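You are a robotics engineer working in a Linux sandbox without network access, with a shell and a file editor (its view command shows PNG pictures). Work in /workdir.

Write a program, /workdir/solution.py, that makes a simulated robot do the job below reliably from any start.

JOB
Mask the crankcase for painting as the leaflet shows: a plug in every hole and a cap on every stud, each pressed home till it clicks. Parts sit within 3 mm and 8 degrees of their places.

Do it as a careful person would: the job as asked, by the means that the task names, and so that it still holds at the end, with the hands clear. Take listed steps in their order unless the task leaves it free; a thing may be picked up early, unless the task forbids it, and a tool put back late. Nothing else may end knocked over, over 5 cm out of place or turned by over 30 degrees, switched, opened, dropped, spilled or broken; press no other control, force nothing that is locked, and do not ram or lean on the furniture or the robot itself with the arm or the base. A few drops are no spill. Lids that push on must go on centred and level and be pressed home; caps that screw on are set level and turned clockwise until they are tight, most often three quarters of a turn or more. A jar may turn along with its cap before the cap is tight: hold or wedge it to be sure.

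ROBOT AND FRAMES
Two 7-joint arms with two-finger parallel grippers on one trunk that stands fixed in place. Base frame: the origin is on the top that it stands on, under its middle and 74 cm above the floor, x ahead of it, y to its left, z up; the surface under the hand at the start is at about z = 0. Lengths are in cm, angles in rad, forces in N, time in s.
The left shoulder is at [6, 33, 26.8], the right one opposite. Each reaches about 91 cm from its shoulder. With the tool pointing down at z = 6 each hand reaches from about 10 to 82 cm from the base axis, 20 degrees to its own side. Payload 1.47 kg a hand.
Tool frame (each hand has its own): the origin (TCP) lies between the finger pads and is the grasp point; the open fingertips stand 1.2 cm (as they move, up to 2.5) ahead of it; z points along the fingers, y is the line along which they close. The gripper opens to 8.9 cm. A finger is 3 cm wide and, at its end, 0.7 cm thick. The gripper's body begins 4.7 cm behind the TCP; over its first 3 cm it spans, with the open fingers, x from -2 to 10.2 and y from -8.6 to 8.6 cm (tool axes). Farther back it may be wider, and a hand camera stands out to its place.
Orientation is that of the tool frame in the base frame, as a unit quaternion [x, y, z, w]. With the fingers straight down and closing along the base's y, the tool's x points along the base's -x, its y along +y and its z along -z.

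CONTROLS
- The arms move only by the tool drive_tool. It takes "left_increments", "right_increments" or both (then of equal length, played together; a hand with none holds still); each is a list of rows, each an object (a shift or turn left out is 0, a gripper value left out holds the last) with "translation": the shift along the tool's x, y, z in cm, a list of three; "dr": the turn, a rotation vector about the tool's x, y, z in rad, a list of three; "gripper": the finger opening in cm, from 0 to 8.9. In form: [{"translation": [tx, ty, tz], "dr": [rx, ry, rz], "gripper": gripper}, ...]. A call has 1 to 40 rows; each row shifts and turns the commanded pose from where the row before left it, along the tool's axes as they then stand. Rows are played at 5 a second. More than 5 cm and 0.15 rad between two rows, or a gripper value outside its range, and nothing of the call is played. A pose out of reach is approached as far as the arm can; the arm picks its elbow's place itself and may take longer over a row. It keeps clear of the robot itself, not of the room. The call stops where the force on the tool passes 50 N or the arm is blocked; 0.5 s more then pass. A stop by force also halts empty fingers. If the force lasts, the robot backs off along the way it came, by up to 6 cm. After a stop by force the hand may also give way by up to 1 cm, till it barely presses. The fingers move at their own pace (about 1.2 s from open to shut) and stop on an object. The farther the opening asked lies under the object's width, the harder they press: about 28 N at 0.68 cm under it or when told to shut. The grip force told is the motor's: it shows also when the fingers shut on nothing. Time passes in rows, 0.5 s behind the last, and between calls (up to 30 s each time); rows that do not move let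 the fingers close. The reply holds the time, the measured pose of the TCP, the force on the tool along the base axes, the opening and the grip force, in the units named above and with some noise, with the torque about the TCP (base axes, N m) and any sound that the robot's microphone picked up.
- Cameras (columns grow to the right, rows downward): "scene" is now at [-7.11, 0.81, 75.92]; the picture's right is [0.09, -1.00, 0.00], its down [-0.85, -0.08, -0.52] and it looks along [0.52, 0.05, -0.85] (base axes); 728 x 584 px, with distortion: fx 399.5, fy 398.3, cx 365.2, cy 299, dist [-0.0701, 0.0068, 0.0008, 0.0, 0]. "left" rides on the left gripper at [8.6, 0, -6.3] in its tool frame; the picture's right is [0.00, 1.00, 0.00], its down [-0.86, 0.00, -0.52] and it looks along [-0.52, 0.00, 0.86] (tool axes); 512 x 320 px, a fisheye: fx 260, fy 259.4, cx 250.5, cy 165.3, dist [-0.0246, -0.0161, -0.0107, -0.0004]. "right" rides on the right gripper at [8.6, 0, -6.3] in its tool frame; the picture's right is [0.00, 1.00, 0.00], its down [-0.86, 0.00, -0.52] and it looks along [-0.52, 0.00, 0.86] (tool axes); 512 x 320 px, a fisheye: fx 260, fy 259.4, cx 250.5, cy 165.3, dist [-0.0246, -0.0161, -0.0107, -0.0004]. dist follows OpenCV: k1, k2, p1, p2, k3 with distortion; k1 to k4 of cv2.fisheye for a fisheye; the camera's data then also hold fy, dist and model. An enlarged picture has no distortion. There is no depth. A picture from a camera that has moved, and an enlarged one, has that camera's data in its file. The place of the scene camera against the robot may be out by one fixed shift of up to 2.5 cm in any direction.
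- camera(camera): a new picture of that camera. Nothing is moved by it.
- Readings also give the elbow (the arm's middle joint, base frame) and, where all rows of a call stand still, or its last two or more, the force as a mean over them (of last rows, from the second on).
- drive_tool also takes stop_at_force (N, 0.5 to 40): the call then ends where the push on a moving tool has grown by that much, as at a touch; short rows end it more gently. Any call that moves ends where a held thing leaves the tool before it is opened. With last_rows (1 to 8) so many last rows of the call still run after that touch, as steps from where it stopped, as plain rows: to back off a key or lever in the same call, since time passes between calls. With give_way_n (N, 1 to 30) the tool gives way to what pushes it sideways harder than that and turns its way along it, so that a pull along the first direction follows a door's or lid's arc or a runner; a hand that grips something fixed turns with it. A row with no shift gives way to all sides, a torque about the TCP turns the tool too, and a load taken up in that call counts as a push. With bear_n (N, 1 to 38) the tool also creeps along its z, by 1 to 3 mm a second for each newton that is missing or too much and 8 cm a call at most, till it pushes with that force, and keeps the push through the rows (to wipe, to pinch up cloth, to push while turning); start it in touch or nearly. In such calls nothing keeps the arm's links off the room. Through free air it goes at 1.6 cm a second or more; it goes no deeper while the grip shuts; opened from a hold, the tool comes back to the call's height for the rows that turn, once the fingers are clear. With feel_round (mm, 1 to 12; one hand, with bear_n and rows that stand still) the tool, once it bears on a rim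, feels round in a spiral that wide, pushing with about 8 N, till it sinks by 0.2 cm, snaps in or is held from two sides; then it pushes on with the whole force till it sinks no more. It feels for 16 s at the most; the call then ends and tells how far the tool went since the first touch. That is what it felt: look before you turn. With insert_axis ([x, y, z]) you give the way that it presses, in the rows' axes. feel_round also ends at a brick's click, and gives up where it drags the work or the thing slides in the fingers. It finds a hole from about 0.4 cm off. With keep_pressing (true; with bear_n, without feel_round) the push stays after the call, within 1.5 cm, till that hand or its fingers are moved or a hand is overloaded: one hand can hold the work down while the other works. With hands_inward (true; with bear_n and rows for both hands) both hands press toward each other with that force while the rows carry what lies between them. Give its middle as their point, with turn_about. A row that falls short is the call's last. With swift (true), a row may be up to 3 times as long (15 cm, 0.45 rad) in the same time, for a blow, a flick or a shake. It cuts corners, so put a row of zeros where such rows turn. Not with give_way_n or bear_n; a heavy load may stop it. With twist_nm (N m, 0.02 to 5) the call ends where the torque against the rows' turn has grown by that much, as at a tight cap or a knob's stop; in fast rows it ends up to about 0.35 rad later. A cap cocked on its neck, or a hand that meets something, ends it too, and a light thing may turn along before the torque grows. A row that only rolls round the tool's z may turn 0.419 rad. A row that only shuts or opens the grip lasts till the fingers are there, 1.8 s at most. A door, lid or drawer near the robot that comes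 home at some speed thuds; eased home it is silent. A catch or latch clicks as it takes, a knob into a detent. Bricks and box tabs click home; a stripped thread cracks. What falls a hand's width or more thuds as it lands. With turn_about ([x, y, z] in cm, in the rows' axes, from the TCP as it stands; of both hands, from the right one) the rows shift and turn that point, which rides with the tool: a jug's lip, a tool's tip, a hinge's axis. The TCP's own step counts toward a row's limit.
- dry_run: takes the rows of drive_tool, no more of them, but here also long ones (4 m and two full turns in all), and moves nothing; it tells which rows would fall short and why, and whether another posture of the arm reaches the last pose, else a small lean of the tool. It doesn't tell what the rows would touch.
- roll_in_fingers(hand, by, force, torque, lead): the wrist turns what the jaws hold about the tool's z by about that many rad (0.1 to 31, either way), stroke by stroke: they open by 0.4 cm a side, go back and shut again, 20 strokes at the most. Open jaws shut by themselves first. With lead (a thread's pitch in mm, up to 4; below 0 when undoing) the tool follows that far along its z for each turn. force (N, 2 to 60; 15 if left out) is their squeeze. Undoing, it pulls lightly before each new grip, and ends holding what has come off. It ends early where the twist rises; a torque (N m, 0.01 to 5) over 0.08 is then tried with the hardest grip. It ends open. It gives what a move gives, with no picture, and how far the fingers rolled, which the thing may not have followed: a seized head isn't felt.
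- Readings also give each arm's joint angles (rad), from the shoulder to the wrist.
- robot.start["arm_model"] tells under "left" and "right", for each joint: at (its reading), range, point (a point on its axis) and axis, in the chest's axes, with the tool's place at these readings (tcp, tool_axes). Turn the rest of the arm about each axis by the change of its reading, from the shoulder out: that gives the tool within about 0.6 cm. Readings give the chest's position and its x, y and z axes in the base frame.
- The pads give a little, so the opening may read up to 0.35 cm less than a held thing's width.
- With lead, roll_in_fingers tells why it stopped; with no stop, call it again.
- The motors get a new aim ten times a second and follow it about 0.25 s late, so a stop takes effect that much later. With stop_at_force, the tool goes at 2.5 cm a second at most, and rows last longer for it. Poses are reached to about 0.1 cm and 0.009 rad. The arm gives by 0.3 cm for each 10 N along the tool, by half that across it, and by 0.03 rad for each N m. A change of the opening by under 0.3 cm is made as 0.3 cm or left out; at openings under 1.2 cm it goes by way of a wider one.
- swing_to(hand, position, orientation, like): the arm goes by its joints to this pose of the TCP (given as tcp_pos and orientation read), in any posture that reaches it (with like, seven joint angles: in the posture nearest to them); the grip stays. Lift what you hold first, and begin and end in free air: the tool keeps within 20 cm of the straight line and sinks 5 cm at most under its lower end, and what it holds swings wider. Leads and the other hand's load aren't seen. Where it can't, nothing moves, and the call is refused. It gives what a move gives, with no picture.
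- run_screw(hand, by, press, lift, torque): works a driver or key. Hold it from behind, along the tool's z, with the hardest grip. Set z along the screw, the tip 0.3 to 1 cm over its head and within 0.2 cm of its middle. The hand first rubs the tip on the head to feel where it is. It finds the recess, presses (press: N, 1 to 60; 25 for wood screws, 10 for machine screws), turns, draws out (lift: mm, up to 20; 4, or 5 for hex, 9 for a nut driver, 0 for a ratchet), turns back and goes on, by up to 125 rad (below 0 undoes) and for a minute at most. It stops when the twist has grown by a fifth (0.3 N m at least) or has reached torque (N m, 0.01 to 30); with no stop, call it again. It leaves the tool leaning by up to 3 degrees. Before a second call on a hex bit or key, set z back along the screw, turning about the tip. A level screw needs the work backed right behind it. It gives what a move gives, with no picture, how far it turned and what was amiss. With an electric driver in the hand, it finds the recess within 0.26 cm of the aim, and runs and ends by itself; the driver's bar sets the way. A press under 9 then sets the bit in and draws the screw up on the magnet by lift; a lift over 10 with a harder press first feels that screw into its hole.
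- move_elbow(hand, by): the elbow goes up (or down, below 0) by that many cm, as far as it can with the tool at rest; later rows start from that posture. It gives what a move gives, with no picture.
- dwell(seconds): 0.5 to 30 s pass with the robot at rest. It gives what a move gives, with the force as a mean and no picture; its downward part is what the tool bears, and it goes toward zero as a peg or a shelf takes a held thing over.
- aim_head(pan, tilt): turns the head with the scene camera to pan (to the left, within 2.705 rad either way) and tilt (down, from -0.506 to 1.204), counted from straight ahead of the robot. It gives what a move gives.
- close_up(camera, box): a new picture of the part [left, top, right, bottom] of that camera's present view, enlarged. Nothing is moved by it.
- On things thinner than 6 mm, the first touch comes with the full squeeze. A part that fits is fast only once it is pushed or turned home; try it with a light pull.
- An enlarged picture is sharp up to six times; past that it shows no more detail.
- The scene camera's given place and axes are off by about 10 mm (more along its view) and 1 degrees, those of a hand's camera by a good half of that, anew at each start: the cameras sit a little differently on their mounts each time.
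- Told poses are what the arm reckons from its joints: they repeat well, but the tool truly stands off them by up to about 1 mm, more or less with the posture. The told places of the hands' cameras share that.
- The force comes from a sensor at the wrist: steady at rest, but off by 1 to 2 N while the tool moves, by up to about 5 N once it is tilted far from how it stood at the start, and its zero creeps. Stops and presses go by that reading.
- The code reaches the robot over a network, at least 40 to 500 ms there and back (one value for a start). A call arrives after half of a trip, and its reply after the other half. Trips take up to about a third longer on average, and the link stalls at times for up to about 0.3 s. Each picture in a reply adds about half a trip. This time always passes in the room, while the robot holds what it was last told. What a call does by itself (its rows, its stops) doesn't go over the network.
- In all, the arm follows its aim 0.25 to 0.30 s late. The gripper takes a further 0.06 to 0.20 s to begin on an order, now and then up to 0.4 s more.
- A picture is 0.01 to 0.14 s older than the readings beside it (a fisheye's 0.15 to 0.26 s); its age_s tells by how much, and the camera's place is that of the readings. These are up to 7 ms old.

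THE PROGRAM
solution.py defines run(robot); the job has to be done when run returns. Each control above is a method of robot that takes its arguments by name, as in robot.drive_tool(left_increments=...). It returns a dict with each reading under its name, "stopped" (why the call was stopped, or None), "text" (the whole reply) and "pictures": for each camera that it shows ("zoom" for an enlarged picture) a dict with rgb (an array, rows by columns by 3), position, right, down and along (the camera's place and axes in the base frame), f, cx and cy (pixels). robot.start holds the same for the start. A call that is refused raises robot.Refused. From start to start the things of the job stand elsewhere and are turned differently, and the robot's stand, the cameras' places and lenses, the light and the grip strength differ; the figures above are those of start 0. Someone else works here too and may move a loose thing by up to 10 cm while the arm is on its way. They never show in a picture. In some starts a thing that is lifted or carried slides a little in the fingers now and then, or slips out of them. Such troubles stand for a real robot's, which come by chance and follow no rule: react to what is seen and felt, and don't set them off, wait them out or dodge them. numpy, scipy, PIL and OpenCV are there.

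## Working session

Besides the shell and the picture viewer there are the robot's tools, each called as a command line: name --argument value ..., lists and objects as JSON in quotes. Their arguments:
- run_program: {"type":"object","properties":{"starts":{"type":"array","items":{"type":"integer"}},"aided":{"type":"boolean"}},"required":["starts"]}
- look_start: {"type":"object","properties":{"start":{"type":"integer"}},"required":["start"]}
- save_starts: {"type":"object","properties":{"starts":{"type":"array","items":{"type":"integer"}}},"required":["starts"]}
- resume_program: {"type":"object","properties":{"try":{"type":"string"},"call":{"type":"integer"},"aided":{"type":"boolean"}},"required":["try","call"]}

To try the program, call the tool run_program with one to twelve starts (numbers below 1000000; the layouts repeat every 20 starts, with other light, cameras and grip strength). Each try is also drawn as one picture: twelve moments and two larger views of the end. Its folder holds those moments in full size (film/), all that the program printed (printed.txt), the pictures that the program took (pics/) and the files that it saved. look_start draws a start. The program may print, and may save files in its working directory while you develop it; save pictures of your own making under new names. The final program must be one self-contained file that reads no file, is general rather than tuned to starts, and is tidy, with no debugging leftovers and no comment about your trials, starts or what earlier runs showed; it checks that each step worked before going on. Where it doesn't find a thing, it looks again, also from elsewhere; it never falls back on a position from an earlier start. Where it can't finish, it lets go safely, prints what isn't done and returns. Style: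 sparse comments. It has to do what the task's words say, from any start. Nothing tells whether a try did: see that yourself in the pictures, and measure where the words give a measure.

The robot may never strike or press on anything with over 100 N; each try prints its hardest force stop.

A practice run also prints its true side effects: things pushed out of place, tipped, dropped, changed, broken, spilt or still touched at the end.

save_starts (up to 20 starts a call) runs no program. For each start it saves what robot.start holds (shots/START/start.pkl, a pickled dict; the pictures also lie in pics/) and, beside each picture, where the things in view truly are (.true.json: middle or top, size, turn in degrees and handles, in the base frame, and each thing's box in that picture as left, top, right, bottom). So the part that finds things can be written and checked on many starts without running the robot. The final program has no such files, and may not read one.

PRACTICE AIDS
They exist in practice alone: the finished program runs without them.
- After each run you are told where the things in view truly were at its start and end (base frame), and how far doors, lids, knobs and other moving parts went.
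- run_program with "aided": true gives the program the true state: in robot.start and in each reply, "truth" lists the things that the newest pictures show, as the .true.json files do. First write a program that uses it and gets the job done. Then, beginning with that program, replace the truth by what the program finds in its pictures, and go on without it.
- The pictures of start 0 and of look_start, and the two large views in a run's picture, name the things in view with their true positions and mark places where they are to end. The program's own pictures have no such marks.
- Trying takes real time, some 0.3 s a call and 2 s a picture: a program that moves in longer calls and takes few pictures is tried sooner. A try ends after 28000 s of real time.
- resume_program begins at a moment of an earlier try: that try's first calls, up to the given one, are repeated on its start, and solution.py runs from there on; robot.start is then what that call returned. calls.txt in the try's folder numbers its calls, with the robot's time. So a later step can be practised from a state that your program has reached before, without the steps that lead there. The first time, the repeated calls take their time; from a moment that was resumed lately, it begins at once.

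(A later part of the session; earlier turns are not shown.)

View /workdir/w/m.png

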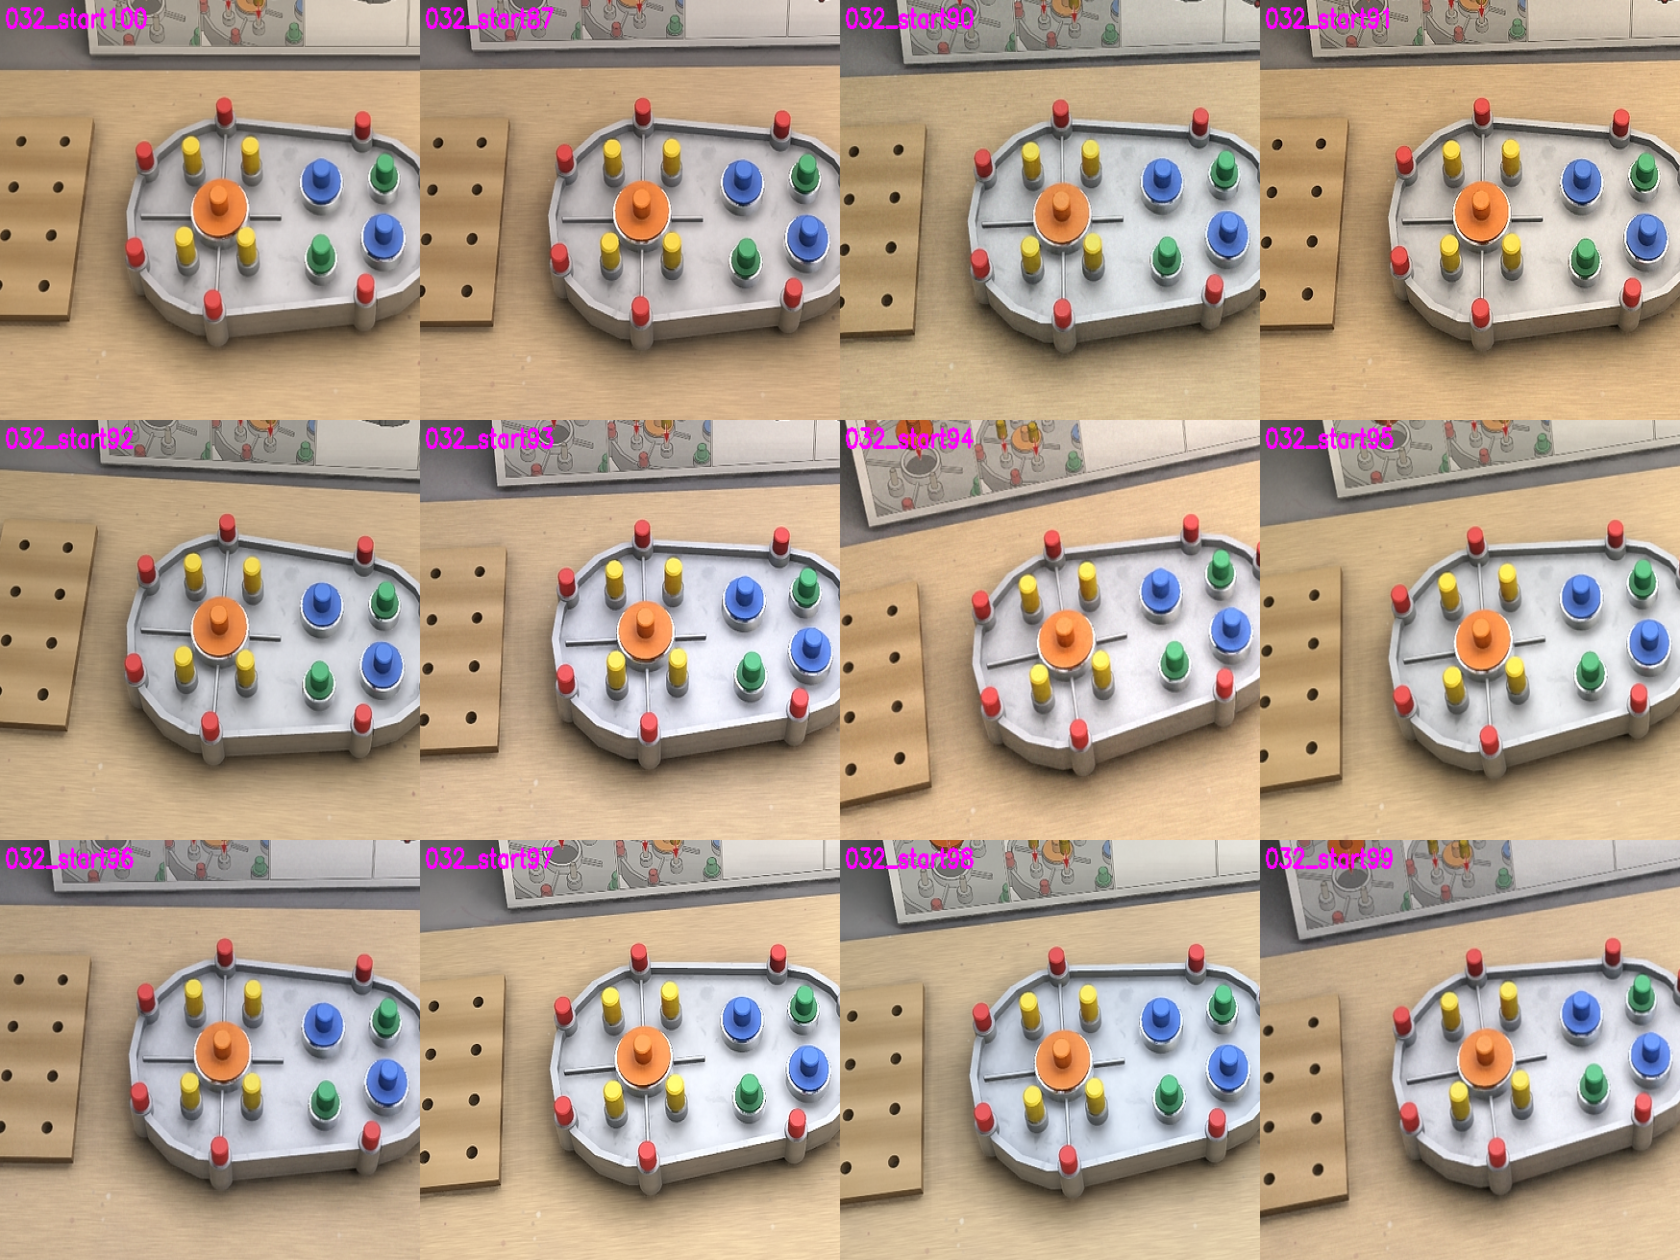

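```bash
cd /workdir; cat w/final.py | sed -n 560,1060p
```

```text
                                for zone in ((field < -2.5) & (field > -5), (field > 1.5) & (field < 4)))
                share = ((self.rgb - outer) * (inner - outer)).sum(2) / (((inner - outer) ** 2).sum(2) + 1e-3)
                band = (field > -2.5) & (field < 1.5)
                field = signed_distance(cv2.medianBlur(np.where(band, share > 0.5, mask).astype(np.uint8), 3))
            self.fields[kind] = cv2.GaussianBlur(field, (0, 0), 0.8)
        return self.fields[kind]


def close_up(robot, name, lens, camera, mount, point, size):
    x, y, z = apply(inverse(camera @ mount), point)
    off = np.arctan2(np.hypot(x, y), z) if lens.get('model') == 'fisheye' else np.hypot(x, y) / max(z, 1)
    middle = unit([x, y]) * off * (1 + lens['dist'][0] * off ** 2) * lens['f'] + (lens['cx'], lens['cy'])
    whole = np.array(lens['rgb'].shape[1::-1])
    half = np.clip(lens['f'] * size / 2 / np.linalg.norm([x, y, z]), 45, whole[1] / 2 - 1)
    middle = np.clip(middle, half, whole - half)
    corners = np.r_[middle - half, middle + half].round().astype(int).tolist()
    return View(robot.close_up(camera=name, box=corners)['pictures']['zoom'], mount, point)


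def signed_distance(mask):
    inner, outer = (cv2.distanceTransform(m, cv2.DIST_L2, 5).clip(0, 500) for m in (mask, 1 - mask))
    return outer - inner + mask - 0.5


def mosaic(views, images, T, xs, ys):
    """The images, one for each view, drawn on the plane z = 0 of T, rows along its x; NaN where it isn't seen."""
    points = apply(T, grid(xs, ys, [0]))
    whole = np.full(len(points), np.nan, np.float32)
    for view, image in zip(views, images):
        pixels = view.project(points)
        shown = view.shows(pixels)
        whole[shown] = sample(image, pixels[shown])
    return whole.reshape(len(xs), len(ys))


def find_holes(views, holes, height, middle, half, step, yaws, hidden=None):
    """The pose, within half of the middle, at which a pattern of dark holes fits best, and how well."""
    count = int((np.hypot(holes[:, 0], holes[:, 1]) + holes[:, 3]).max() / step) + 1
    span = np.arange(-count, count + 1) * step
    xs, ys = (np.arange(m - h + span[0], m + h + span[-1], step) for m, h in zip(middle, half))
    flat = mosaic(views, [v.rgb[..., 1] for v in views], pose(Z * height), xs, ys)
    if hidden:
        flat[hidden(xs, ys)] = np.nan
    flat = np.log(cv2.GaussianBlur(np.nan_to_num(flat, nan=views[0].grey.mean()), (0, 0), 1) + 30)
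    best = None, -np.inf
    for yaw in yaws:
        pattern = np.zeros((len(span), len(span)), np.float32)
        for (x, y), (inner, outer) in zip(holes[:, :2] @ pose(turn=Z * yaw)[:2, :2].T, holes[:, 2:]):
            distance = np.hypot(span[:, None] - x, span - y)
            for zone, weight in ((distance < inner, -1), ((distance > inner) & (distance < outer), 1)):
                pattern[zone] = weight / zone.sum() / len(holes)
        score = cv2.matchTemplate(flat, pattern, cv2.TM_CCORR)
        i, j = np.unravel_index(score.argmax(), score.shape)
        if score[i, j] > best[1]:
            best = pose((xs[i + count], ys[j + count], 0), Z * yaw), score[i, j]
    return best


def hole_edges(view, camera, case, reach):
    """Points of the holes' edges in the case's frame, with the pixel found for each and the way across the edge."""
    rows = grid(np.arange(len(HOLES)), np.linspace(0, 2 * np.pi, 28, endpoint=False))
    hole, outward = HOLES[rows[:, 0].astype(int)], np.c_[np.cos(rows[:, 1]), np.sin(rows[:, 1]), 0 * rows[:, 1]]
    points = np.c_[hole[:, :2], np.full(len(hole), BOSS_TOP - 0.03)] + hole[:, 2:3] * outward
    spokes = points[:, None] + outward[:, None] * np.linspace(-reach, reach, 31)[:, None]
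    pixels = view.project(apply(case, spokes), camera)
    slope = np.gradient(gaussian_filter(sample(view.grey, pixels), (0, 1)), axis=1)
    best = slope.argmax(1)
    found = pixels[np.arange(len(best)), best]
    along = view.project(apply(case, points + 0.05 * np.cross(Z, outward)), camera) - pixels[:, 15]
    good = (best > 0) & (best < 30) & view.shows(found, 6) & (slope.max(1) > 0.4 * np.median(slope.max(1)))
    return points[good], found[good], unit(along[good, ::-1] * (1, -1))


def fit_case(views, case, mount, case_play, mount_play, reaches=(0.3, 0.2, 0.12, 0.08)):
    """Fits the crankcase's pose and the camera's mount to the holes' edges; the plays tell how free each is."""
    play = np.r_[case_play, mount_play]
    x = np.zeros(12)
    for reach in reaches:
        edges = [hole_edges(v, v.told @ nudged(mount, x[6:] * play[6:]), nudged(case, x[:6] * play[:6]), reach)
                 for v in views]

        def misses(x):
            C, M = nudged(case, x[:6] * play[:6]), nudged(mount, x[6:] * play[6:])
            offsets = [((v.project(apply(C, points), v.told @ M) - found) * across).sum(1) / v.scale(C[:3, 3])
                       for v, (points, found, across) in zip(views, edges)]
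            return np.concatenate(offsets + [x * 0.03]) / 0.03

        fit = least_squares(misses, x, loss='soft_l1', max_nfev=12)
        x = fit.x
    return nudged(case, x[:6] * play[:6]), nudged(mount, x[6:] * play[6:]), np.median(np.abs(fit.fun)) * 0.03


def calibrate(views, case):
    """The crankcase's pose and the camera's mount from views of many sides, and how well they fit."""
    seen = []
    for view in views:
        T, _, height = max(((*find_holes([view], HOLES, z, case[:2, 3], (4.5, 4.5), 0.15, [rotvec(case)[2]]), z)
                            for z in BOSS_TOP + np.arange(-2.4, 2.5, 0.4)), key=lambda hit: hit[1])
        seen.append(T[:3, 3] + Z * (height - BOSS_TOP))
    A = np.vstack([np.c_[X, Y, -v.told[:3, :3]] for v in views])
    x = least_squares(lambda x: A @ x - np.ravel(seen), np.r_[case[:2, 3], 0, 0, 0], loss='soft_l1', f_scale=0.1).x
    return fit_case(views, pose((*x[:2], 0), rotvec(case)), pose(x[2:]), (1, 1, 0, 0, 0, 0.05), [0.5] * 3 + [0.01] * 3)


def follow_case(before, after, case):
    """The crankcase's pose in the later view, from how its picture has moved."""
    points = grid(np.arange(-8, 8, 0.15), np.arange(-19, 8, 0.15), [BOSS_TOP - 0.5])
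    points = points[case_outline(points[:, 0], points[:, 1]) < 0]

    def shades(view, image, T, points):
        values = sample(image, view.project(apply(T, points)))
        return (values - values.mean(-1, keepdims=True)) / (values.std(-1, keepdims=True) + 1e-3)

    def moved(x):
        return case @ pose((x[0], x[1], 0), Z * x[2] / 10)

    x = np.zeros(3)
    for blur in (0.5, 0.2, 0.08):
        old, new = (gaussian_filter(v.grey, blur * v.scale(v.point)) for v in (before, after))
        wanted, few = shades(before, old, case, points), slice(0, None, 47)
        if blur == 0.5 and (shades(after, new, case, points) * wanted).mean() < 0.6:
            guesses = grid(*[np.arange(-11, 11.1, 0.5)] * 2, np.arange(-5, 5.1, 1))
            x = max(guesses, key=lambda x: shades(after, new, moved(x), points[few]) @ wanted[few])
        fit = least_squares(lambda x: shades(after, new, moved(x), points) - wanted, x, loss='cauchy', f_scale=0.1)
        x = fit.x
    return moved(x) if np.median(np.abs(fit.fun)) < 0.4 else case


def shows_colour(view, part):
    return sample(view.coloured(part.kind.tinge), view.project(apply(part.T, 0.7 * part.kind.rings[0]))).mean() > 0.15


def outline(kind, T, view):
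    """Points of the part, in its own frame, that lie on its silhouette."""
    hulls, points = [], []
    for ring in kind.rings:
        pixels = view.project(apply(T, ring)).astype(np.float32)
        order = cv2.convexHull(pixels, returnPoints=False)[:, 0]
        loop = np.r_[order, order[0]]
        length = np.r_[0, np.cumsum(np.linalg.norm(np.diff(pixels[loop], axis=0), axis=1))]
        at = np.arange(0, length[-1], 0.07 * view.scale(T[:3, 3]))
        hulls.append(pixels[order])
        points.append(np.stack([np.interp(at, length, c) for c in ring[loop].T], 1))
    outer = [p for i, piece in enumerate(points) for p, pixel in zip(piece, view.project(apply(T, piece)))
             if all(cv2.pointPolygonTest(hull, tuple(pixel), False) < 0 for hull in hulls[:i] + hulls[i + 1:])]
    return np.reshape(outer, (-1, 3))


def fit_part(kind, T, views, play=np.ones(6), screens=(), rounds=(0.3, 0.1, 0.04, 0.03)):
    """Fits the part's silhouettes to its colour. Play: how far it may shift along, and turn about, the base's axes."""
    pivot, x = pose(apply(T, kind.middle)), np.zeros(6)
    local = inverse(pivot) @ T

    def placed(x):
        return nudged(pivot, x * play) @ local

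    def misses(x):
        T = placed(x)
        return np.concatenate([sample(v.field(kind), v.project(apply(T, p))) / v.scale(T[:3, 3])
                               for v, p in zip(views, outlines)])

    for tolerance in rounds:
        outlines = [outline(kind, placed(x), v) for v in views]
        outlines = [p[v.sees(apply(placed(x), p), screens)] for v, p in zip(views, outlines)]
        for _ in range(3):
            miss = misses(x)
            J = np.stack([(misses(x + 0.004 * e) - miss) / 0.004 for e in np.eye(6)], 1)
            weight = 1 / (1 + (miss / tolerance) ** 2)
            x -= np.linalg.solve(J.T * weight @ J + 0.01 * np.eye(6), J.T * weight @ miss + 0.01 * x).clip(-0.3, 0.3)
    miss = misses(x)
    return Part(kind, placed(x), np.abs(miss).clip(0, 0.12).mean() if len(miss) > 30 else 1)


def end_on(part, eyes):
    """From -1 where the eye looks at the part's top to 1 where it looks at the other end."""
    return unit(eyes - part.middle) @ part.T[:3, 2]


def right_way_round(cap, view):
    """Whether the end in view is the one that the cap's pose says; the closed end is evenly shaded, the mouth isn't."""
    mouth = end_on(cap, view.T[:3, 3]) > 0
    disc = grid(*[np.arange(-0.45, 0.46, 0.05)] * 2, [CAP.length * mouth])
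    discs = disc[np.hypot(disc[:, 0], disc[:, 1]) < 0.45] + np.arange(-0.2, 0.21, 0.04)[:, None, None] * Z
    dark, light = np.percentile(sample(view.grey, view.project(apply(cap.T, discs))), (5, 95), axis=1)
    return (dark < 0.7 * light).all() == mouth


def best_pose(kind, point, views, gap):
    """The pose, of all ways to stand or lie near the point, that fits the views best."""
    axes = [Z, -Z] + [heading(a) * np.cos(rise) + Z * np.sin(rise)
                      for rise in (-0.7, 0, 0.7) for a in np.arange(0, 6.28, 0.785 if rise else 0.393)]
    guesses = []
    for axis in axes:
        T = frame(point - axis * (kind.length - kind.grip_length / 2 - 0.65), axis, (0.3, 0.7, 0.2))
        guesses.append(fit_part(kind, T, views, rounds=(0.3,)))
    fits = [fit_part(kind, g.T, views) for g in sorted(guesses, key=lambda g: g.error)[:4]]
    best = min(fits, key=lambda p: p.error)
    fits.append(fit_part(kind, best.reversed, views))
    return min(fits, key=lambda p: p.error + 0.02 * np.clip(abs(gap(p)) - 0.15, 0, 1))


def parts_near(views, point, reach, known, gap):
    """The parts that all the views show within reach of the point, but for the known ones."""
    span = np.arange(-reach, reach, 0.2)
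    cells = grid(point[0] + span, point[1] + span, np.arange(0.5, 7.5, 0.25))
    pixels = [v.project(cells) for v in views]
    seen = np.all([v.shows(p) for v, p in zip(views, pixels)], 0)
    cells, pixels = cells[seen], [p[seen] for p in pixels]
    parts = []
    for kind in KINDS if len(cells) else ():
        depth = np.array([-sample(v.field(kind), p) / v.scale(point) for v, p in zip(views, pixels)])
        inside = depth.min(0) > 0.3
        spots, depth = cells[inside], depth.min(0)[inside] + 0.3 * depth.mean(0)[inside]
        taken = [p for p in known if p.kind is kind]
        while len(spots):
            if not taken:
                seed = spots[depth > depth.max() - 0.05]
                seed = seed[np.linalg.norm(seed - spots[depth.argmax()], axis=1) < 1.3].mean(0)
                part = best_pose(kind, seed, views, gap)
                parts.append(part)
                depth[np.linalg.norm(spots - seed, axis=1) < 1.4] = 0
            else:
                part = taken.pop()
            covered = np.zeros(len(spots), bool)
            for view in views:
                hull = cv2.convexHull(view.project(apply(part.T, kind.surface)).astype(np.float32))
                covered |= [cv2.pointPolygonTest(hull, tuple(p), False) > 0 for p in view.project(spots)]
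            keep = ~covered & (depth > 0)
            spots, depth = spots[keep], depth[keep]
    return parts


def leaning(tools):
    """The cost of these poses of the tool for not pointing straight down."""
    tilt, askew = np.arccos(np.clip(-tools[:, 2, 2], -1, 1)), np.abs(tools[:, 2, 1])
    return np.where((tilt < 1.07) & (askew < 0.65), 0.8 * tilt ** 2 + 2.5 * askew, np.inf)


class Grasps:
    """Ways to hold a kind of part: its poses G in the tool frame, the widths held, the costs of poor holds and
    those of putting it down. Slack is how much farther the fingers may shut."""

    def __init__(self, G, width, cost, later, slack):
        keep = np.isfinite(cost + later)
        self.G, self.width, self.cost, self.later, self.slack = G[keep], width[keep], cost[keep], later[keep], slack


@cache
def true_grasps(kind):
    """The holds in which the part keeps its pose: those to seat it, and those to set it down."""
    angles = np.radians(np.r_[-180:-60:15, -60:60:7.5, 60:180:15])
    rows = []
    for number, piece in enumerate(kind.pieces if kind is not SMALL else kind.pieces[:1]):
        (low, _), (high, radius) = piece.min(0), piece.max(0)
        tip = fingertip(2 * radius)
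        axis = np.linspace(low + 0.1, high, 30)[:, None] * Z
        spots = (0.35, 0.75, 1.25)[:2 + (kind in (SMALL, CAP))] if number == 0 else [(low + high) / 2]
        holds = [pose((x, 0, tip - depth), Y * angle) @ pose(-Z * at)
                 for angle, x, depth, at in grid(angles, (-1.2, -0.9, -0.5, 0, 0.5, 0.9, 1.2),
                                                 (0.25, 0.4, 0.55, 0.8), spots)]
        # A lying part is taken with a corner of the pads, which reaches below its axis.
        holds += [pose((-PAD, 0, tip), Y * angle) @ pose((depth, 0, -at))
                  for angle, depth, at in grid(np.radians([30, 37.5, 45, 52.5]), radius - np.array([0.16, 0.28]),
                                               np.arange(0.25, high - 0.5, 0.15)) if number == 0]
        for G in holds:
            line = apply(G, axis)
            inside = np.minimum(PAD - np.abs(line[:, 0]), tip - line[:, 2])
            contact = (inside > 0.05).mean() * (high - low - 0.1)
            cost = (1.5 * max(1.2 - contact, 0) + 4 * max(0.5 - inside.max(), 0) + 0.1 * abs(line[15, 0])
                    + 2 * (number > 0))
            rows.append((G, 2 * radius, cost, number == 0 and G[2, 2] > 0.6))
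    for turn, x, depth in grid((-np.pi / 2, np.pi / 2), (-1.2, -0.7, 0, 0.7, 1.2), (0.3, 0.5)):
        G = pose((x, 0, fingertip(kind.length) - depth), X * turn) @ pose(-kind.middle)
        rows.append((G, kind.length, 2.5 + 0.3 * abs(x) - depth, False))
    G, width, cost, seats = (np.array(column) for column in zip(*rows))

    # The fingers must miss the part's wider pieces, and the boss or the board that it is brought to.
    gap, boss, rest = np.zeros(len(G)), np.zeros(len(G)), np.full(len(G), np.inf)
    under = kind.seat_height - BOSS_TOP
    for w in np.unique(width):
        same, hand = width == w, hand_balls(w + 0.1, True)
        points = apply(inverse(G[same]), hand[:, :3])
        wider = [s for s, p in zip(kind.solids(np.eye(4)), kind.pieces) if p[:, 1].max() > w / 2 + 0.01]
        gap[same] = clearance(wider if w != kind.length else [], points, hand[:, 3])
        boss[same] = clearance([cylinder(np.eye(4), 1, under, 9), cylinder(np.eye(4), 50, under + 1.5, 9)],
                               points, hand[:, 3])
        for tilt, extra in kind.rests:
            for roll in np.arange(4) * np.pi / 2:
                T = kind.resting(np.zeros(3), tilt, X) @ pose(turn=Z * roll)
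                free = (apply(T, points)[..., 2] - hand[:, 3]).min(1) > 0.1
                rest[same] = np.minimum(rest[same], np.where(free, extra + leaning(T @ inverse(G[same])), np.inf))
    cost = np.where(gap > 0.05, cost + 3 * np.maximum(0.25 - gap, 0), np.inf)
    return Grasps(G, width, cost, np.where(seats & (boss > 0.12), 0, np.inf), 0.5), Grasps(G, width, cost, rest, 0.75)


@cache
def rough_grasps(kind):
    """Holds for tight places, which pinch the part at any slant; it may turn in them."""
    profile = np.vstack([(0, 0), *kind.pieces, (kind.length, 0)])
    profile = np.vstack([np.linspace(a, b, int(np.linalg.norm(b - a) / 0.1) + 2)[1:]
                         for a, b in zip(profile, profile[1:])])
    skin = np.array([r * heading(a) + Z * z for z, r in profile for a in np.arange(32) * np.pi / 16])
    offsets = grid(np.arange(-1.8, 1.9, 0.3), np.arange(-0.3, 0.8, 0.15))
    rows = []
    for skew, angle in np.radians(grid(range(-90, 91, 15), range(0, 360, 15))):
        G = pose(turn=Y * angle) @ pose(turn=X * skew) @ pose(-kind.middle)
        x, y, z = apply(G, skin).T
        width = np.ceil(np.ptp(y) * 5 - 0.01) / 5
        inside = np.minimum(PAD - np.abs(x + offsets[:, :1]), offsets[:, 1:] - z)
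        outer, inner = (np.where(inside > m, y, -9).max(1) - np.where(inside > m, y, 9).min(1) for m in (0, 0.2))
        for (aside, depth), span, slope in zip(offsets, inner, outer - inner):
            if span > 1 and slope < 0.22 and (abs(skew) < 1.5 or angle == 0):
                cost = (6 * slope + 0.5 * (width - span) + abs(np.sin(2 * skew))
                        + 3 * max(0.4 - min(PAD - abs(aside), depth), 0))
                rows.append((pose((aside, -(y.min() + y.max()) / 2, fingertip(width) - depth)) @ G, width, cost, 0))
    return Grasps(*(np.array(column) for column in zip(*rows)), slack=9)


class Option:
    """A way for a hand to be at a part: the grasp, the tool's pose there and the posture above it."""

    def __init__(self, cost, grasp, G, width, opening, place, tool, q):
        self.cost, self.grasp, self.G, self.width, self.opening = cost, grasp, G, width, opening
        self.place, self.tool, self.q, self.least = place, tool, q, width


def backed_off(tools, distance):
    """The poses moved as nearly upwards as keeps the part between the fingers."""
    y = tools[..., :3, 1]
    moved = tools.copy()
    moved[..., :3, 3] += distance * unit(Z - y * y[..., 2:])
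    return moved


def hand_gap(solids, tools, width):
    hand = hand_balls(width, True)
    return clearance(solids, apply(tools, hand[:, :3]), hand[:, 3], 0.6)


def finger_room(solids, tools, width):
    """For each pose of the tool the opening to come with, and a cost for tightness; infinite where it won't go."""
    free = np.arange(len(tools))
    for way in (0, 0.6, 1.5):
        free = free[hand_gap(solids, backed_off(tools[free], way), width + 0.5 * (way > 0)) > 0.09]
    extras = np.array([1.2, 0.8, 0.5])
    spare = np.array([np.minimum(hand_gap(solids, raised(tools[free], 0.35), width + extra) - 0.35,
                                 4 * (hand_gap(solids, tools[free], width + extra) - 0.08)) for extra in extras])
    losses = np.full((len(extras), len(tools)), np.inf)
    losses[:, free] = np.where(spare > -0.28, 6 * np.maximum(-spare, 0) + np.array([[0], [0.3], [0.9]]), np.inf)
    return width + extras[losses.argmin(0)], losses.min(0)


def arm_room(hand, tools, travel):
    """The postures above these poses of the tool from which it can go down, each with its pose's index and a cost."""
    q, index = hand.postures(raised(backed_off(tools, 2), 2.5))
    if not len(q):
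        return []
    low, valid = hand.solve(tools[index], q)
    gaps, change = np.minimum(hand.room(q, hand_balls(3)), hand.room(low, BODY_BALLS) + 0.5), np.abs(low - q).max(1)
    costs = (hand.strain(q, travel) + hand.strain(low, travel)) / 2 + 0.6 * np.maximum(2.5 - gaps, 0) + change
    return [(q[i], index[i], costs[i]) for i in np.flatnonzero(valid & (gaps > 1.1) & (change < 0.7))]


def options(hand, G, widths, costs, places, place_costs, solids, travel=0.12, count=36):
    """Ways, the best first, to have a part at one of the places in one of the grasps G."""
    rolls = np.array([pose(turn=Z * a) for a in np.arange(24) * np.pi / 12])
    place, roll, grasp = grid(range(len(places)), range(len(rolls)), range(len(G))).T
    tools = (places[:, None, None] @ rolls[:, None] @ inverse(G)).reshape(-1, 4, 4)
    cost, width = costs[grasp] + place_costs[place] + leaning(tools), widths[grasp]
    for w in np.unique(widths):
        same = np.flatnonzero(np.isfinite(cost) & (width == w))
        corners = grid((-1.55, 1.55), (-w / 2 - 0.7, w / 2 + 0.7), [fingertip(w)])
        cost[same[clearance(solids, apply(tools[same], corners), np.zeros(4), 0.2) < 0.09]] = np.inf
    live = np.argsort(cost)[:np.isfinite(cost).sum()]

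    # Poses at one place that are turned alike form a group; the arm is tried on the best of each.
    group, opening = np.zeros(len(tools), int), np.zeros(len(tools))
    group[live] = np.unique(np.c_[place[live], (tools[live, :3, 1:3] * 20).round().reshape(-1, 6)], axis=0,
                            return_inverse=True)[1].ravel()
    waiting, found = [], []
    for chunks_left in range(40)[::-1]:
        chunk, live = live[:400], live[400:]
        for w in np.unique(width[chunk]):
            same = chunk[width[chunk] == w]
            opening[same], loss = finger_room(solids, tools[same], w)
            cost[same] += loss
        waiting += [i for i in chunk if np.isfinite(cost[i])]
        best = sorted({group[i]: i for i in sorted(waiting, key=lambda i: -cost[i])}.values(), key=lambda i: cost[i])
        while best and (len(best) >= count or not len(live) or not chunks_left):
            batch, best = best[:count], best[count:]
            for q, index, extra in arm_room(hand, tools[batch], travel):
                i = batch[index]
                found.append(Option(cost[i] + extra, grasp[i], G[grasp[i]], width[i], opening[i], place[i],
                                    tools[i], q))
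            live, waiting = live[~np.isin(group[live], group[batch])], best
            if len(found) > 8:
                return sorted(found, key=lambda o: o.cost)
    return sorted(found, key=lambda o: o.cost)


def find_board(views, case):
    """The wooden board under the crankcase: its pose, with x away from the robot, and its half sizes."""
    step = 0.15
    xs, ys = np.arange(6, case[0, 3] + 35, step), np.arange(-65, 55, step) + case[1, 3]
    warmth = mosaic(views, [v.ratios[0] + v.ratios[1] for v in views], pose(Z * BOARD_TOP), xs, ys)
    away = case_outline(*apply(inverse(case), grid(xs, ys, [0])).T[:2]).reshape(warmth.shape)
    wood, metal = np.nanmedian(warmth[(away > 3) & (away < 7)]), np.nanmedian(warmth[away < -1])
    mask = ((warmth > 0.55 * wood + 0.45 * metal) & (warmth < wood + 0.45) | (away < 3)).astype(np.uint8)
    mask = cv2.morphologyEx(mask, cv2.MORPH_OPEN, cv2.getStructuringElement(cv2.MORPH_ELLIPSE, (21, 21)))
    contour = max(cv2.findContours(mask, cv2.RETR_EXTERNAL, cv2.CHAIN_APPROX_NONE)[0], key=cv2.contourArea)[:, 0]
    edge = np.c_[xs[contour[:, 1]], ys[contour[:, 0]], np.zeros(len(contour))]
    yaw = (np.radians(cv2.minAreaRect(edge[:, :2].astype(np.float32))[2]) + np.pi / 4) % (np.pi / 2) - np.pi / 4
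    local = apply(pose(turn=-Z * yaw), edge)[:, :2]
    low, high = (np.array([np.median(c[np.abs(c - end(c)) < 0.6]) for c in local.T]) for end in (np.min, np.max))
    return pose(turn=Z * yaw) @ pose((*(low + high) / 2, 0)), (high - low + step) / 2


def find_rack(views, case, board, half):
    def over_case(x, y):
        return case_outline(*apply(inverse(case), grid(x, y, [0])).T[:2]).reshape(len(x), len(y)) < 2.5

    T, _ = find_holes(views, RACK_HOLES, RACK_TOP, board[:2, 3], half, 0.2, np.arange(0, np.pi, 0.06), over_case)
    return fit_rack(views, T)


def fit_rack(views, T):
    T, score = find_holes(views, RACK_HOLES, RACK_TOP, T[:2, 3], (1, 1), 0.06, rotvec(T)[2] + np.arange(-6, 7) * 0.007)
    return [box(T, (-8.25, -4.35, 0), (8.25, 4.35, RACK_TOP))] if score > 0.15 else []


def find_leaflet(views, board, half):
    """The leaflet, which leans back behind the board."""
    greys = [v.grey for v in views]
    xs, ys = half[0] + np.arange(0.5, 9, 0.1), np.arange(-half[1] - 8, half[1] + 8, 0.15)
    rise = np.gradient(gaussian_filter(np.nanmean(np.log(mosaic(views, greys, board, xs, ys) + 10), 1), 1.5))
    foot = xs[np.argmax(rise > 0.6 * rise.max())]
    T = board @ pose((foot - 0.7, 0, 0), Y * -np.pi / 3)
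    flat = np.log(mosaic(views, greys, T, np.arange(1.4, 7.4, 0.2), ys) + 10)
    lines = np.nan_to_num(np.median(np.abs(np.gradient(flat, axis=1)), 0))
    sides = ys[lines > 0.3 * lines.max()]
    face = np.array([(1.9, sides.min(), 0), (31, sides.min(), 0), (31, sides.max(), 0), (1.9, sides.max(), 0)])
    return box(T, (0.55, sides.min() - 0.3, -25), (31, sides.max() + 0.3, 0)), apply(T, face)


def table_end(view, T):
    """How far along the x of T the table reaches: to a change of hue, or to the depth of a corner's shadow."""
    xs, ys = np.arange(8, 42, 0.1), np.arange(-8, 8, 0.3)
    hue, shade = (gaussian_filter(np.median(mosaic([view], [image], T, xs, ys), 1), 2)
                  for image in (view.ratios[1] - view.ratios[0], np.log(view.grey + 4)))
    bare = (np.abs(hue - hue[:40].mean()) < 0.022) & ((shade > shade[0] - 0.2) | (np.gradient(shade, 0.1) < 0.04))
    return xs[-1 if bare.all() else bare.argmin()]


TABLE = box(np.eye(4), (-50, -200, -20), (200, 200, 0))
COLUMN = [box(np.eye(4), (-12, -5, 0), (9, 5, 30)), box(np.eye(4), (-14, -6, 0), (4, 6, 85))]
PARKED = (-0.15, -1, 0, 2, 0, 2)


def walls(far, right=-47, left=47, above=0):
    """The bounds that the arms keep within, from that height up."""
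    return [box(np.eye(4), (*low, above), (*high, 200)) for low, high in (
        ((far, -200), (300, 200)), ((-100, -300), (200, min(right, -47))), ((-100, max(left, 47)), (200, 300)))]


def count_near(points, point, reach):
    return sum(np.linalg.norm(point - p, axis=-1) < reach for p in points)


class Cell:
    """The robot with what it knows of its surroundings."""

    def __init__(self, robot):
        self.robot, self.state = robot, robot.start
        self.snaps = 0
        self.rng = np.random.default_rng(2)
        self.floors, self.bounds = [TABLE], walls(62) + [box(np.eye(4), (20, -200, 0), (200, 200, 20))]
        self.loose, self.seated, self.blanks, self.setbacks = [], [], [], []
        self.lens, self.mount = robot.start['pictures']['scene'], np.eye(4)
        self.right, self.left = self.hands = Hand(self, 'right'), Hand(self, 'left')
        self.open_seats = {kind: list(kind.seats) for kind in KINDS}
        self.case = self.board = self.half = self.rack = self.leaflet = self.last_view = self.stages = None

    def note(self, reply):
        """Keeps the readings, and the count of parts that were heard to click home and not to pop loose."""
        self.state = reply
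        sounds = ' '.join(line for line in reply['text'].split('\n') if line.startswith('heard'))
        self.snaps += sounds.count('snap') + sounds.count('click') - sounds.count('pop')

    def other(self, hand):
        return self.left if hand is self.right else self.right

    def things(self, but=None):
        return [solid for part in self.loose + self.seated if part is not but for solid in part.solids()]

    def solids(self, but=None):
        return self.floors + self.bounds + COLUMN + self.things(but)

    def park(self, hand):
        if np.abs(hand.q[:6] - PARKED).max() > 0.3:
            hand.travel(np.r_[PARKED, np.clip(hand.q[6], -2.6, 2.6)])
```

```bash
cd /workdir; cat w/final.py | sed -n 1060,1400p
```

```text
    def overview(self, point, size):
        camera = frame(self.lens['position'], self.lens['along'], self.lens['right'])
        return close_up(self.robot, 'scene', self.lens, camera, self.mount, point, size)

    def overviews(self):
        for hand in self.hands:
            self.park(hand)
        return [self.overview(self.case[:3, 3] + (3, y, 0), 50) for y in (-38, -5, 28)]

    def set_up(self):
        for hand in self.hands:
            hand.grip(5)
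            self.park(hand)
        self.case = self.find_case()
        x, y = self.case[:2, 3]
        self.bounds = walls(x + 31, y - 60, y + 50) + [box(np.eye(4), (x + 17, -200, 0), (200, 200, 32)),
                                                       box(np.eye(4), (x - 22, -200, 0), (200, 200, 8))]
        self.calibrate_hand(self.right)
        self.case = self.right.case
        self.calibrate_scene()
        views = self.overviews()
        self.board, self.half = find_board(views, self.case)
        self.rack, self.last_view = find_rack(views, self.case, self.board, self.half), views[1]
        self.move_case(np.eye(4))
        stand, self.leaflet = find_leaflet(views, self.board, self.half)
        self.bounds = self.find_walls() + [stand]
        self.loose = self.patches(views)
        self.calibrate_hand(self.left)
        if self.rack:
            self.measure_rack(self.rack[0].T)

    def find_walls(self):
        """The bounds where the bare table ends; only near the table may the hands come close to them."""
        ends = []
        for corner, yaw in (((1, -1), 0), ((1.2, -1), -np.pi / 2), ((1.2, 1), np.pi / 2)):
            T = self.board @ pose((*self.half * corner, 0), Z * yaw)
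            ends.append(apply(T, X * max(table_end(self.overview(apply(T, 25 * X), 50), T), 21)))
        ends, inward = np.array([ends[0][0], ends[1][1], ends[2][1]]), np.array([-1, 1, -1])
        return walls(*ends + 0.4 * inward) + walls(*ends + 3.3 * inward, above=22)

    def measure_rack(self, T):
        """Looks straight down at the rack, which the scene camera places only roughly."""
        point, hand = T[:3, 3] + Z * RACK_TOP, self.left if T[1, 3] > 8 else self.right
        with suppress(Trouble):
            hand.reach([hand.sighting(point, 22, yaw, lean=0.3) for yaw in np.arange(8) * np.pi / 4])
            self.rack = fit_rack([hand.look(point, 19)], T) or self.rack
        self.move_case(np.eye(4))

    def move_case(self, change):
        self.case, self.stages = change @ self.case, None
        self.floors = [TABLE, box(self.board, (*-self.half, 0), (*self.half, BOARD_TOP)), *case_solids(self.case),
                       *self.rack]
        for part in self.seated:
            part.T = change @ part.T
        for hand in self.hands:
            if hand.case is not None:
                hand.case = change @ hand.case

    def find_case(self):
        for pan, tilt in ((None, None), (0, 1), (0.4, 0.9), (-0.4, 0.9), (0, 0.7)):
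            if pan is not None:
                self.note(self.robot.aim_head(pan=pan, tilt=tilt))
                self.lens = self.robot.camera(camera='scene')['pictures']['scene']
            middle = np.array([36, 40 * (pan or 0), 0])
            T, score = find_holes([self.overview(middle, 100)], HOLES, BOSS_TOP, middle[:2], (25, 45), 0.2,
                                  np.arange(-45, 45) * 0.07)
            if score > 0.22:
                return T
        raise Trouble('the crankcase is not to be seen')

    def calibrate_hand(self, hand):
        """Looks at the crankcase from all sides, to learn its place and how the hand's camera sits."""
        self.park(self.other(hand))
        sides = (3.1, 0), (3.1, 0.4), (1.6, 0), (0, -0.3), (-1.6, 0), (-1.6, 0.4), (-2.4, -0.4)
        for turn in (0, 0.5, -0.5):
            views = []
            for n, (yaw, lean) in enumerate(sides):
                point = apply(self.case, np.array([0, -12 * (n % 2), BOSS_TOP]))
                try:
                    hand.reach([hand.sighting(point, distance, yaw + turn + extra, lean=lean)
                                for distance in (17, 21) for extra in (0, 0.4, -0.4)], [0, 0.3, 0.3, 0.5, 0.8, 0.8])
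                except Trouble:
                    continue
                views.append(hand.look(point, 20))
            if len(views) >= 5:
                hand.case, hand.mount, error = calibrate(views, self.case)
                if error < 0.05:
                    return self.park(hand)
        raise Trouble('the crankcase could not be measured')

    def calibrate_scene(self):
        view = self.overview(apply(self.case, np.array([0, -6, 4])), 26)
        T, _, height = max(((*find_holes([view], HOLES, z, self.case[:2, 3], (6, 6), 0.15, [rotvec(self.case)[2]]), z)
                            for z in BOSS_TOP + np.arange(-5, 5.1, 0.5)), key=lambda hit: hit[1])
        mount = inverse(view.told) @ pose(self.case[:3, 3] - T[:3, 3] - Z * (height - BOSS_TOP)) @ view.told
        self.mount = fit_case([view], self.case, mount, np.zeros(6), [1] * 3 + [0.017] * 3)[1]

    def patches(self, views):
        """The loose parts, roughly, from the patches of their colours."""
        found = []
        for view in views:
            free = np.ones(view.grey.shape, np.uint8)
            for points in [self.leaflet] + [apply(p.T, p.kind.surface) for p in self.seated]:
                if (apply(inverse(view.T), points)[:, 2] > 1).all():
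                    hull = cv2.convexHull(view.project(points).round().astype(np.int32))
                    cv2.fillConvexPoly(free, hull, 0)
                    cv2.polylines(free, [hull], True, 0, int(0.7 * view.scale(points[0])) + 1)
            for kind in KINDS:
                mask = cv2.morphologyEx(view.coloured(kind.colour) * free, cv2.MORPH_OPEN, np.ones((3, 3)))
                _, _, stats, middles = cv2.connectedComponentsWithStats(mask)
                for area, middle in zip(stats[1:, 4], middles[1:]):
                    point = self.ground(view, middle)
                    share = area / view.scale(point) ** 2 / (kind.radius * kind.length)
                    if 0.3 < share < 7 and view.shows(middle) and -5 < point[0] < 80 and abs(point[1]) < 75:
                        found.append((share, Part(kind, pose(point - kind.middle))))
        parts = []
        for _, part in sorted(found, key=lambda item: -item[0]):
            if (all(p.kind is not part.kind or np.linalg.norm(p.middle - part.middle) > 1.5 for p in parts)
                    and count_near(self.blanks, part.middle, 1) < 3):
                parts.append(part)
        return parts

    def ground(self, view, pixel):
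        """Where the ray through the pixel comes as near to a floor as a part's middle is."""
        ray = view.T[:3, :3] @ np.r_[(pixel - view.centre) / view.f, 1]
        points = view.T[:3, 3] + ray * ((np.arange(7, 0.5, -0.1) - view.T[2, 3]) / min(ray[2], -0.01))[:, None]
        return points[np.argmax(clearance(self.floors, points[:, None] - 0.9 * Z, np.zeros(1)) < 0.05)]

    def survey(self):
        """Looks whether the crankcase has moved, whether the seated parts are there, and where the loose ones are."""
        views = self.overviews()
        case = follow_case(self.last_view, views[1], self.case)
        self.last_view = views[1]
        if np.abs(apply(case, HOLES[:, :3]) - apply(self.case, HOLES[:, :3])).max() > 0.07:
            self.move_case(case @ inverse(self.case))
        for part in [p for p in self.seated if not shows_colour(views[1], p)]:
            self.seated.remove(part)
            self.open_seats[part.kind].append(apply(inverse(self.right.case), part.T[:3, 3])[:2])
        self.loose = self.patches(views)

    def search(self, kind):
        """Looks for a part of this kind farther off, and with the hands."""
        def adopt(views):
            new = [p for p in self.patches(views) if p.kind is kind
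                   and all(np.linalg.norm(p.middle - q.middle) > 2 for q in self.loose if q.kind is kind)]
            self.loose += new
            return new

        if adopt([self.overview(np.array([x, y, 0]), 55) for x in (10, 55) for y in (-55, -18, 18, 55)]):
            return
        for y, x in grid((-1, 0.35, -0.35, 1), (0.9, 0, -0.9)) * self.half[::-1]:
            point = apply(self.board, np.array([x, y, 2]))
            hand = self.left if point[1] > 8 else self.right
            self.park(self.other(hand))
            try:
                hand.reach([hand.sighting(point, 27, yaw, ahead) for yaw in np.arange(8) * np.pi / 4
                            for ahead in (0.3, 0.5)], self.rng.uniform(0, 1, 16))
            except Trouble:
                continue
            if adopt([hand.look(point, 34)]):
                return
        raise Trouble(f'no {kind.name} is to be seen')

    def gap(self, part):
        """How far the part's lowest edge is above the nearest floor that it could rest on."""
        x, y, _ = part.middle
        levels = np.array([s.z1 for s in self.floors if s.distance(np.array([x, y, s.z1])) < part.kind.radius + 1])
        gaps = apply(part.T, part.kind.surface)[:, 2].min() - levels
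        return gaps[np.abs(gaps).argmin()]

    def rested(self, part, views):
        """The part fitted again without its hidden edges, and as standing or lying on a floor if it does."""
        kind = part.kind
        part = min(part, fit_part(kind, part.T, views, screens=self.floors), key=lambda p: p.error)
        tilt = min((0, kind.lying, np.pi), key=lambda t: abs(t - part.tilt))
        towards = unit(part.T[:3, 2] * (1, 1, 0) + 1e-6 * X)
        T = kind.resting(part.middle, tilt, towards)
        T[:3, 3] += part.middle - apply(T, kind.middle)
        gap = self.gap(Part(kind, T))
        if abs(tilt - part.tilt) > 0.33 or abs(gap) > 0.35 or kind is SMALL and tilt == 0:
            return part
        rested = fit_part(kind, raised(T, -gap), views, (1, 1, 0, 0, 0, 1), self.floors)
        slack = 0.03 if abs(tilt - part.tilt) < 0.1 else 0.015
        return Part(kind, rested.T, min(rested.error, part.error)) if rested.error < part.error + slack else part

    def choose_view(self, hand, point, size, poses, costs):
        """Looks at the point from the best of these poses, and not past something that hides it."""
        eyes = (poses @ hand.seat)[:, :3, 3]
        sights = point + unit(eyes - point)[:, None] * np.arange(1.5, 9, 0.5)[:, None]
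        hidden = 3 * np.maximum(1 - clearance(self.floors + self.bounds, sights, np.zeros(15)), 0)
        variety = 0.3 * np.clip(count_near(self.setbacks, point, 2), 1, 7)
        hand.reach(poses, costs(eyes) + hidden + self.rng.uniform(0, variety, len(poses)))
        return hand.look(point, size)

    def inspect(self, hand, kind, point):
        """Looks at the point from two sides; gives the part of that kind there, and whether its way round is sure."""
        self.park(self.other(hand))
        rays = (0.3, -0.42), (0.3, 0), (0.3, 0.42), (0.05, 0.2), (0.05, -0.2), (0.55, 0)
        yaws, views = np.arange(8) * np.pi / 4, []
        poses = np.array([hand.sighting(point, 17, yaw, *ray) for yaw in yaws for ray in rays])
        q, index = hand.postures(poses)
        if not len(q) or len(set(index[hand.room(q) > 1.5])) < 10:
            leaning_poses = [hand.sighting(point, 21, yaw, *ray, lean) for yaw in yaws for ray in rays[:3]
                             for lean in (-0.45, 0.45)]
            poses = np.vstack([poses, leaning_poses])

        def alike(eyes):
            return sum(5 * np.maximum(0.7 - angle_between(eyes - point, v.T[:3, 3] - point), 0) for v in views)

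        for _ in range(2):
            views.append(self.choose_view(hand, point, 13, poses, alike))
        parts = parts_near(views, point, 5, self.seated, self.gap)
        if all(p.kind is not kind for p in parts):
            self.blanks.append(point)
        parts = [self.rested(p, views) for p in parts if p.error < 0.07]
        self.loose = parts + [p for p in self.loose if np.linalg.norm((p.middle - point)[:2]) > 2
                              and all(q.kind is not p.kind or np.linalg.norm(q.middle - p.middle) > 2 for q in parts)]
        parts = [p for p in parts if p.kind is kind and p.error < 0.045]
        if not parts:
            raise Trouble('it is not where it seemed to be')
        part = min(parts, key=lambda p: np.linalg.norm(p.middle - point))
        return part, kind is not CAP or self.find_mouth(hand, part, views)

    def find_mouth(self, hand, cap, views):
        """Turns the cap's pose the right way round, from a look at one of its ends; tells whether it could."""
        screens = self.floors + self.bounds + self.things(cap)

        def squareness(eyes):
            """How squarely each eye sees an end of the cap; zero where something is in the way."""
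            slant = end_on(cap, eyes)
            ends = apply(cap.T, (slant > 0)[:, None] * CAP.length * Z)
            sights = ends[:, None] + unit(eyes - ends)[:, None] * np.arange(0.5, 9, 0.4)[:, None]
            return np.abs(slant) * (clearance(screens, sights, np.zeros(sights.shape[1])) > 0.7)

        seen = squareness(np.array([v.T[:3, 3] for v in views]))
        view = views[seen.argmax()]
        if seen.max() < 0.6:
            rays = (0.55, 0, 0), (0.55, 0, -0.25), (0.2, 0, -0.6), (0.2, 0.75, 0), (0.2, -0.75, 0)
            poses = np.array([hand.sighting(cap.middle, distance, yaw, *ray) for distance in (16, 22)
                              for yaw in np.arange(16) * np.pi / 8 for ray in rays])
            poses = poses[squareness((poses @ hand.seat)[:, :3, 3]) > 0.5]
            if not len(poses):
                return False
            try:
                view = self.choose_view(hand, cap.middle, 6, poses, lambda eyes: (
                    0.08 * np.linalg.norm(eyes - cap.middle, axis=1) - 6 * squareness(eyes)))
            except Trouble:
                return False
        again = fit_part(CAP, cap.T, [view], (1, 1, 0, 0, 0, 1), self.floors)
        if again.error > 0.045:
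            return False
        if not right_way_round(again, view):
            cap.T = cap.reversed
        return True


class Job(Cell):
    def __init__(self, robot):
        super().__init__(robot)
        self.origin = None

    def mask(self):
        failures = 0
        while failures < 14:
            try:
                self.put_back()
                self.survey()
                self.secure()
                kinds = [kind for kind in KINDS if self.open_seats[kind]]
                if not kinds:
                    return
                self.fill_one(kinds[0])
                failures = 0
            except (Trouble, ValueError, cv2.error) as trouble:
                print(f'Trying again: {trouble}')
                failures += 1

    def secure(self):
        """Presses the seated parts again, the latest first, while one of them has popped loose."""
        for part in self.seated[::-1]:
            for hand in self.hands:
                with suppress(Trouble):
                    if self.snaps >= len(self.seated) or self.press(hand, part):
                        break
        self.snaps = len(self.seated)

    def fill_one(self, kind):
        """Brings one part of this kind to a seat, by way of a free place on the board if need be."""
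        if all(p.kind is not kind for p in self.loose):
            self.search(kind)
        point = min((p.middle for p in self.loose if p.kind is kind),
                    key=lambda middle: count_near(self.setbacks, middle, 2) + middle[1] / 200)
        hand = self.left if point[1] > 14 else self.right
        if count_near(self.setbacks, point, 2) % 3 == 2:
            hand = self.other(hand)
        to_seat, to_rest = true_grasps(kind)
        for moves in range(5):
            self.setbacks.append(point)
            part, sure = self.inspect(hand, kind, point)
            self.setbacks[-1] = part.middle
            tries = count_near(self.setbacks, part.middle, 2)
            skipped = self.rng.integers(4) if tries > 3 else 0
            seats = np.array([hand.case @ frame((*seat, kind.seat_height), -Z, X) for seat in self.open_seats[kind]])
            offsets = np.linalg.norm((seats[:, :3, 3] - part.T[:3, 3]) * (1, 1, 0.4), axis=1)
            if sure and offsets.min() < 0.3 and part.tilt < 0.15 and tries % 2:
                return self.finish(hand, part, offsets.argmin(), seats[offsets.argmin()], False)
            plan = sure and skipped < 1 and self.plan(hand, part, to_seat, seats, np.zeros(len(seats)))
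            if plan:
                self.pick(hand, part, plan[0])
                self.insert(hand, plan[1])
                self.setbacks.pop()
                return
            plan = skipped < 2 and self.plan(hand, part, to_rest, *self.resting_places(hand, part, kind.rests))
            stroke = not plan and skipped < 2 and self.slide_plan(hand, part)
            if not (plan or stroke) and skipped < 3:
                plan = self.rough_plan(hand, part)
            if plan:
                self.pick(hand, part, plan[0])
                point, hand = self.lay_down(hand, plan[1]), self.right
                if not moves:
                    self.setbacks.pop()
                continue
            stroke = stroke or self.nudge_plan(hand, part)
            if not stroke:
                self.clear_round(hand, part)
                raise Trouble(f'the {kind.name} is hemmed in')
            point = self.slide(hand, part, *stroke)
        raise Trouble(f'the {kind.name} does not lie as it should')

    def plan(self, hand, part, grasps, places, place_costs):
        """The best way to take the part and, in the same grasp, to have it at one of the places; or None."""
        solids = self.solids(part) + [cylinder(pose(h.points[0]), 7.5, -30, 8) for h in self.hands]
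        T = frame(part.T[:3, 3], part.T[:3, 2], Z + 0.01 * X)
        costs = grasps.cost + grasps.later
        if count_near(self.setbacks, part.middle, 2) > 1:
            costs = costs + self.rng.uniform(0, 0.7, len(costs))
        puts, plans = {}, []
        for pick in options(hand, grasps.G, grasps.width, costs, T[None], np.zeros(1), solids):
            n, pick.least = [pick.grasp], max(pick.width - grasps.slack, 0.45)
            if pick.grasp not in puts and len(puts) < (3 if plans else 8):
```

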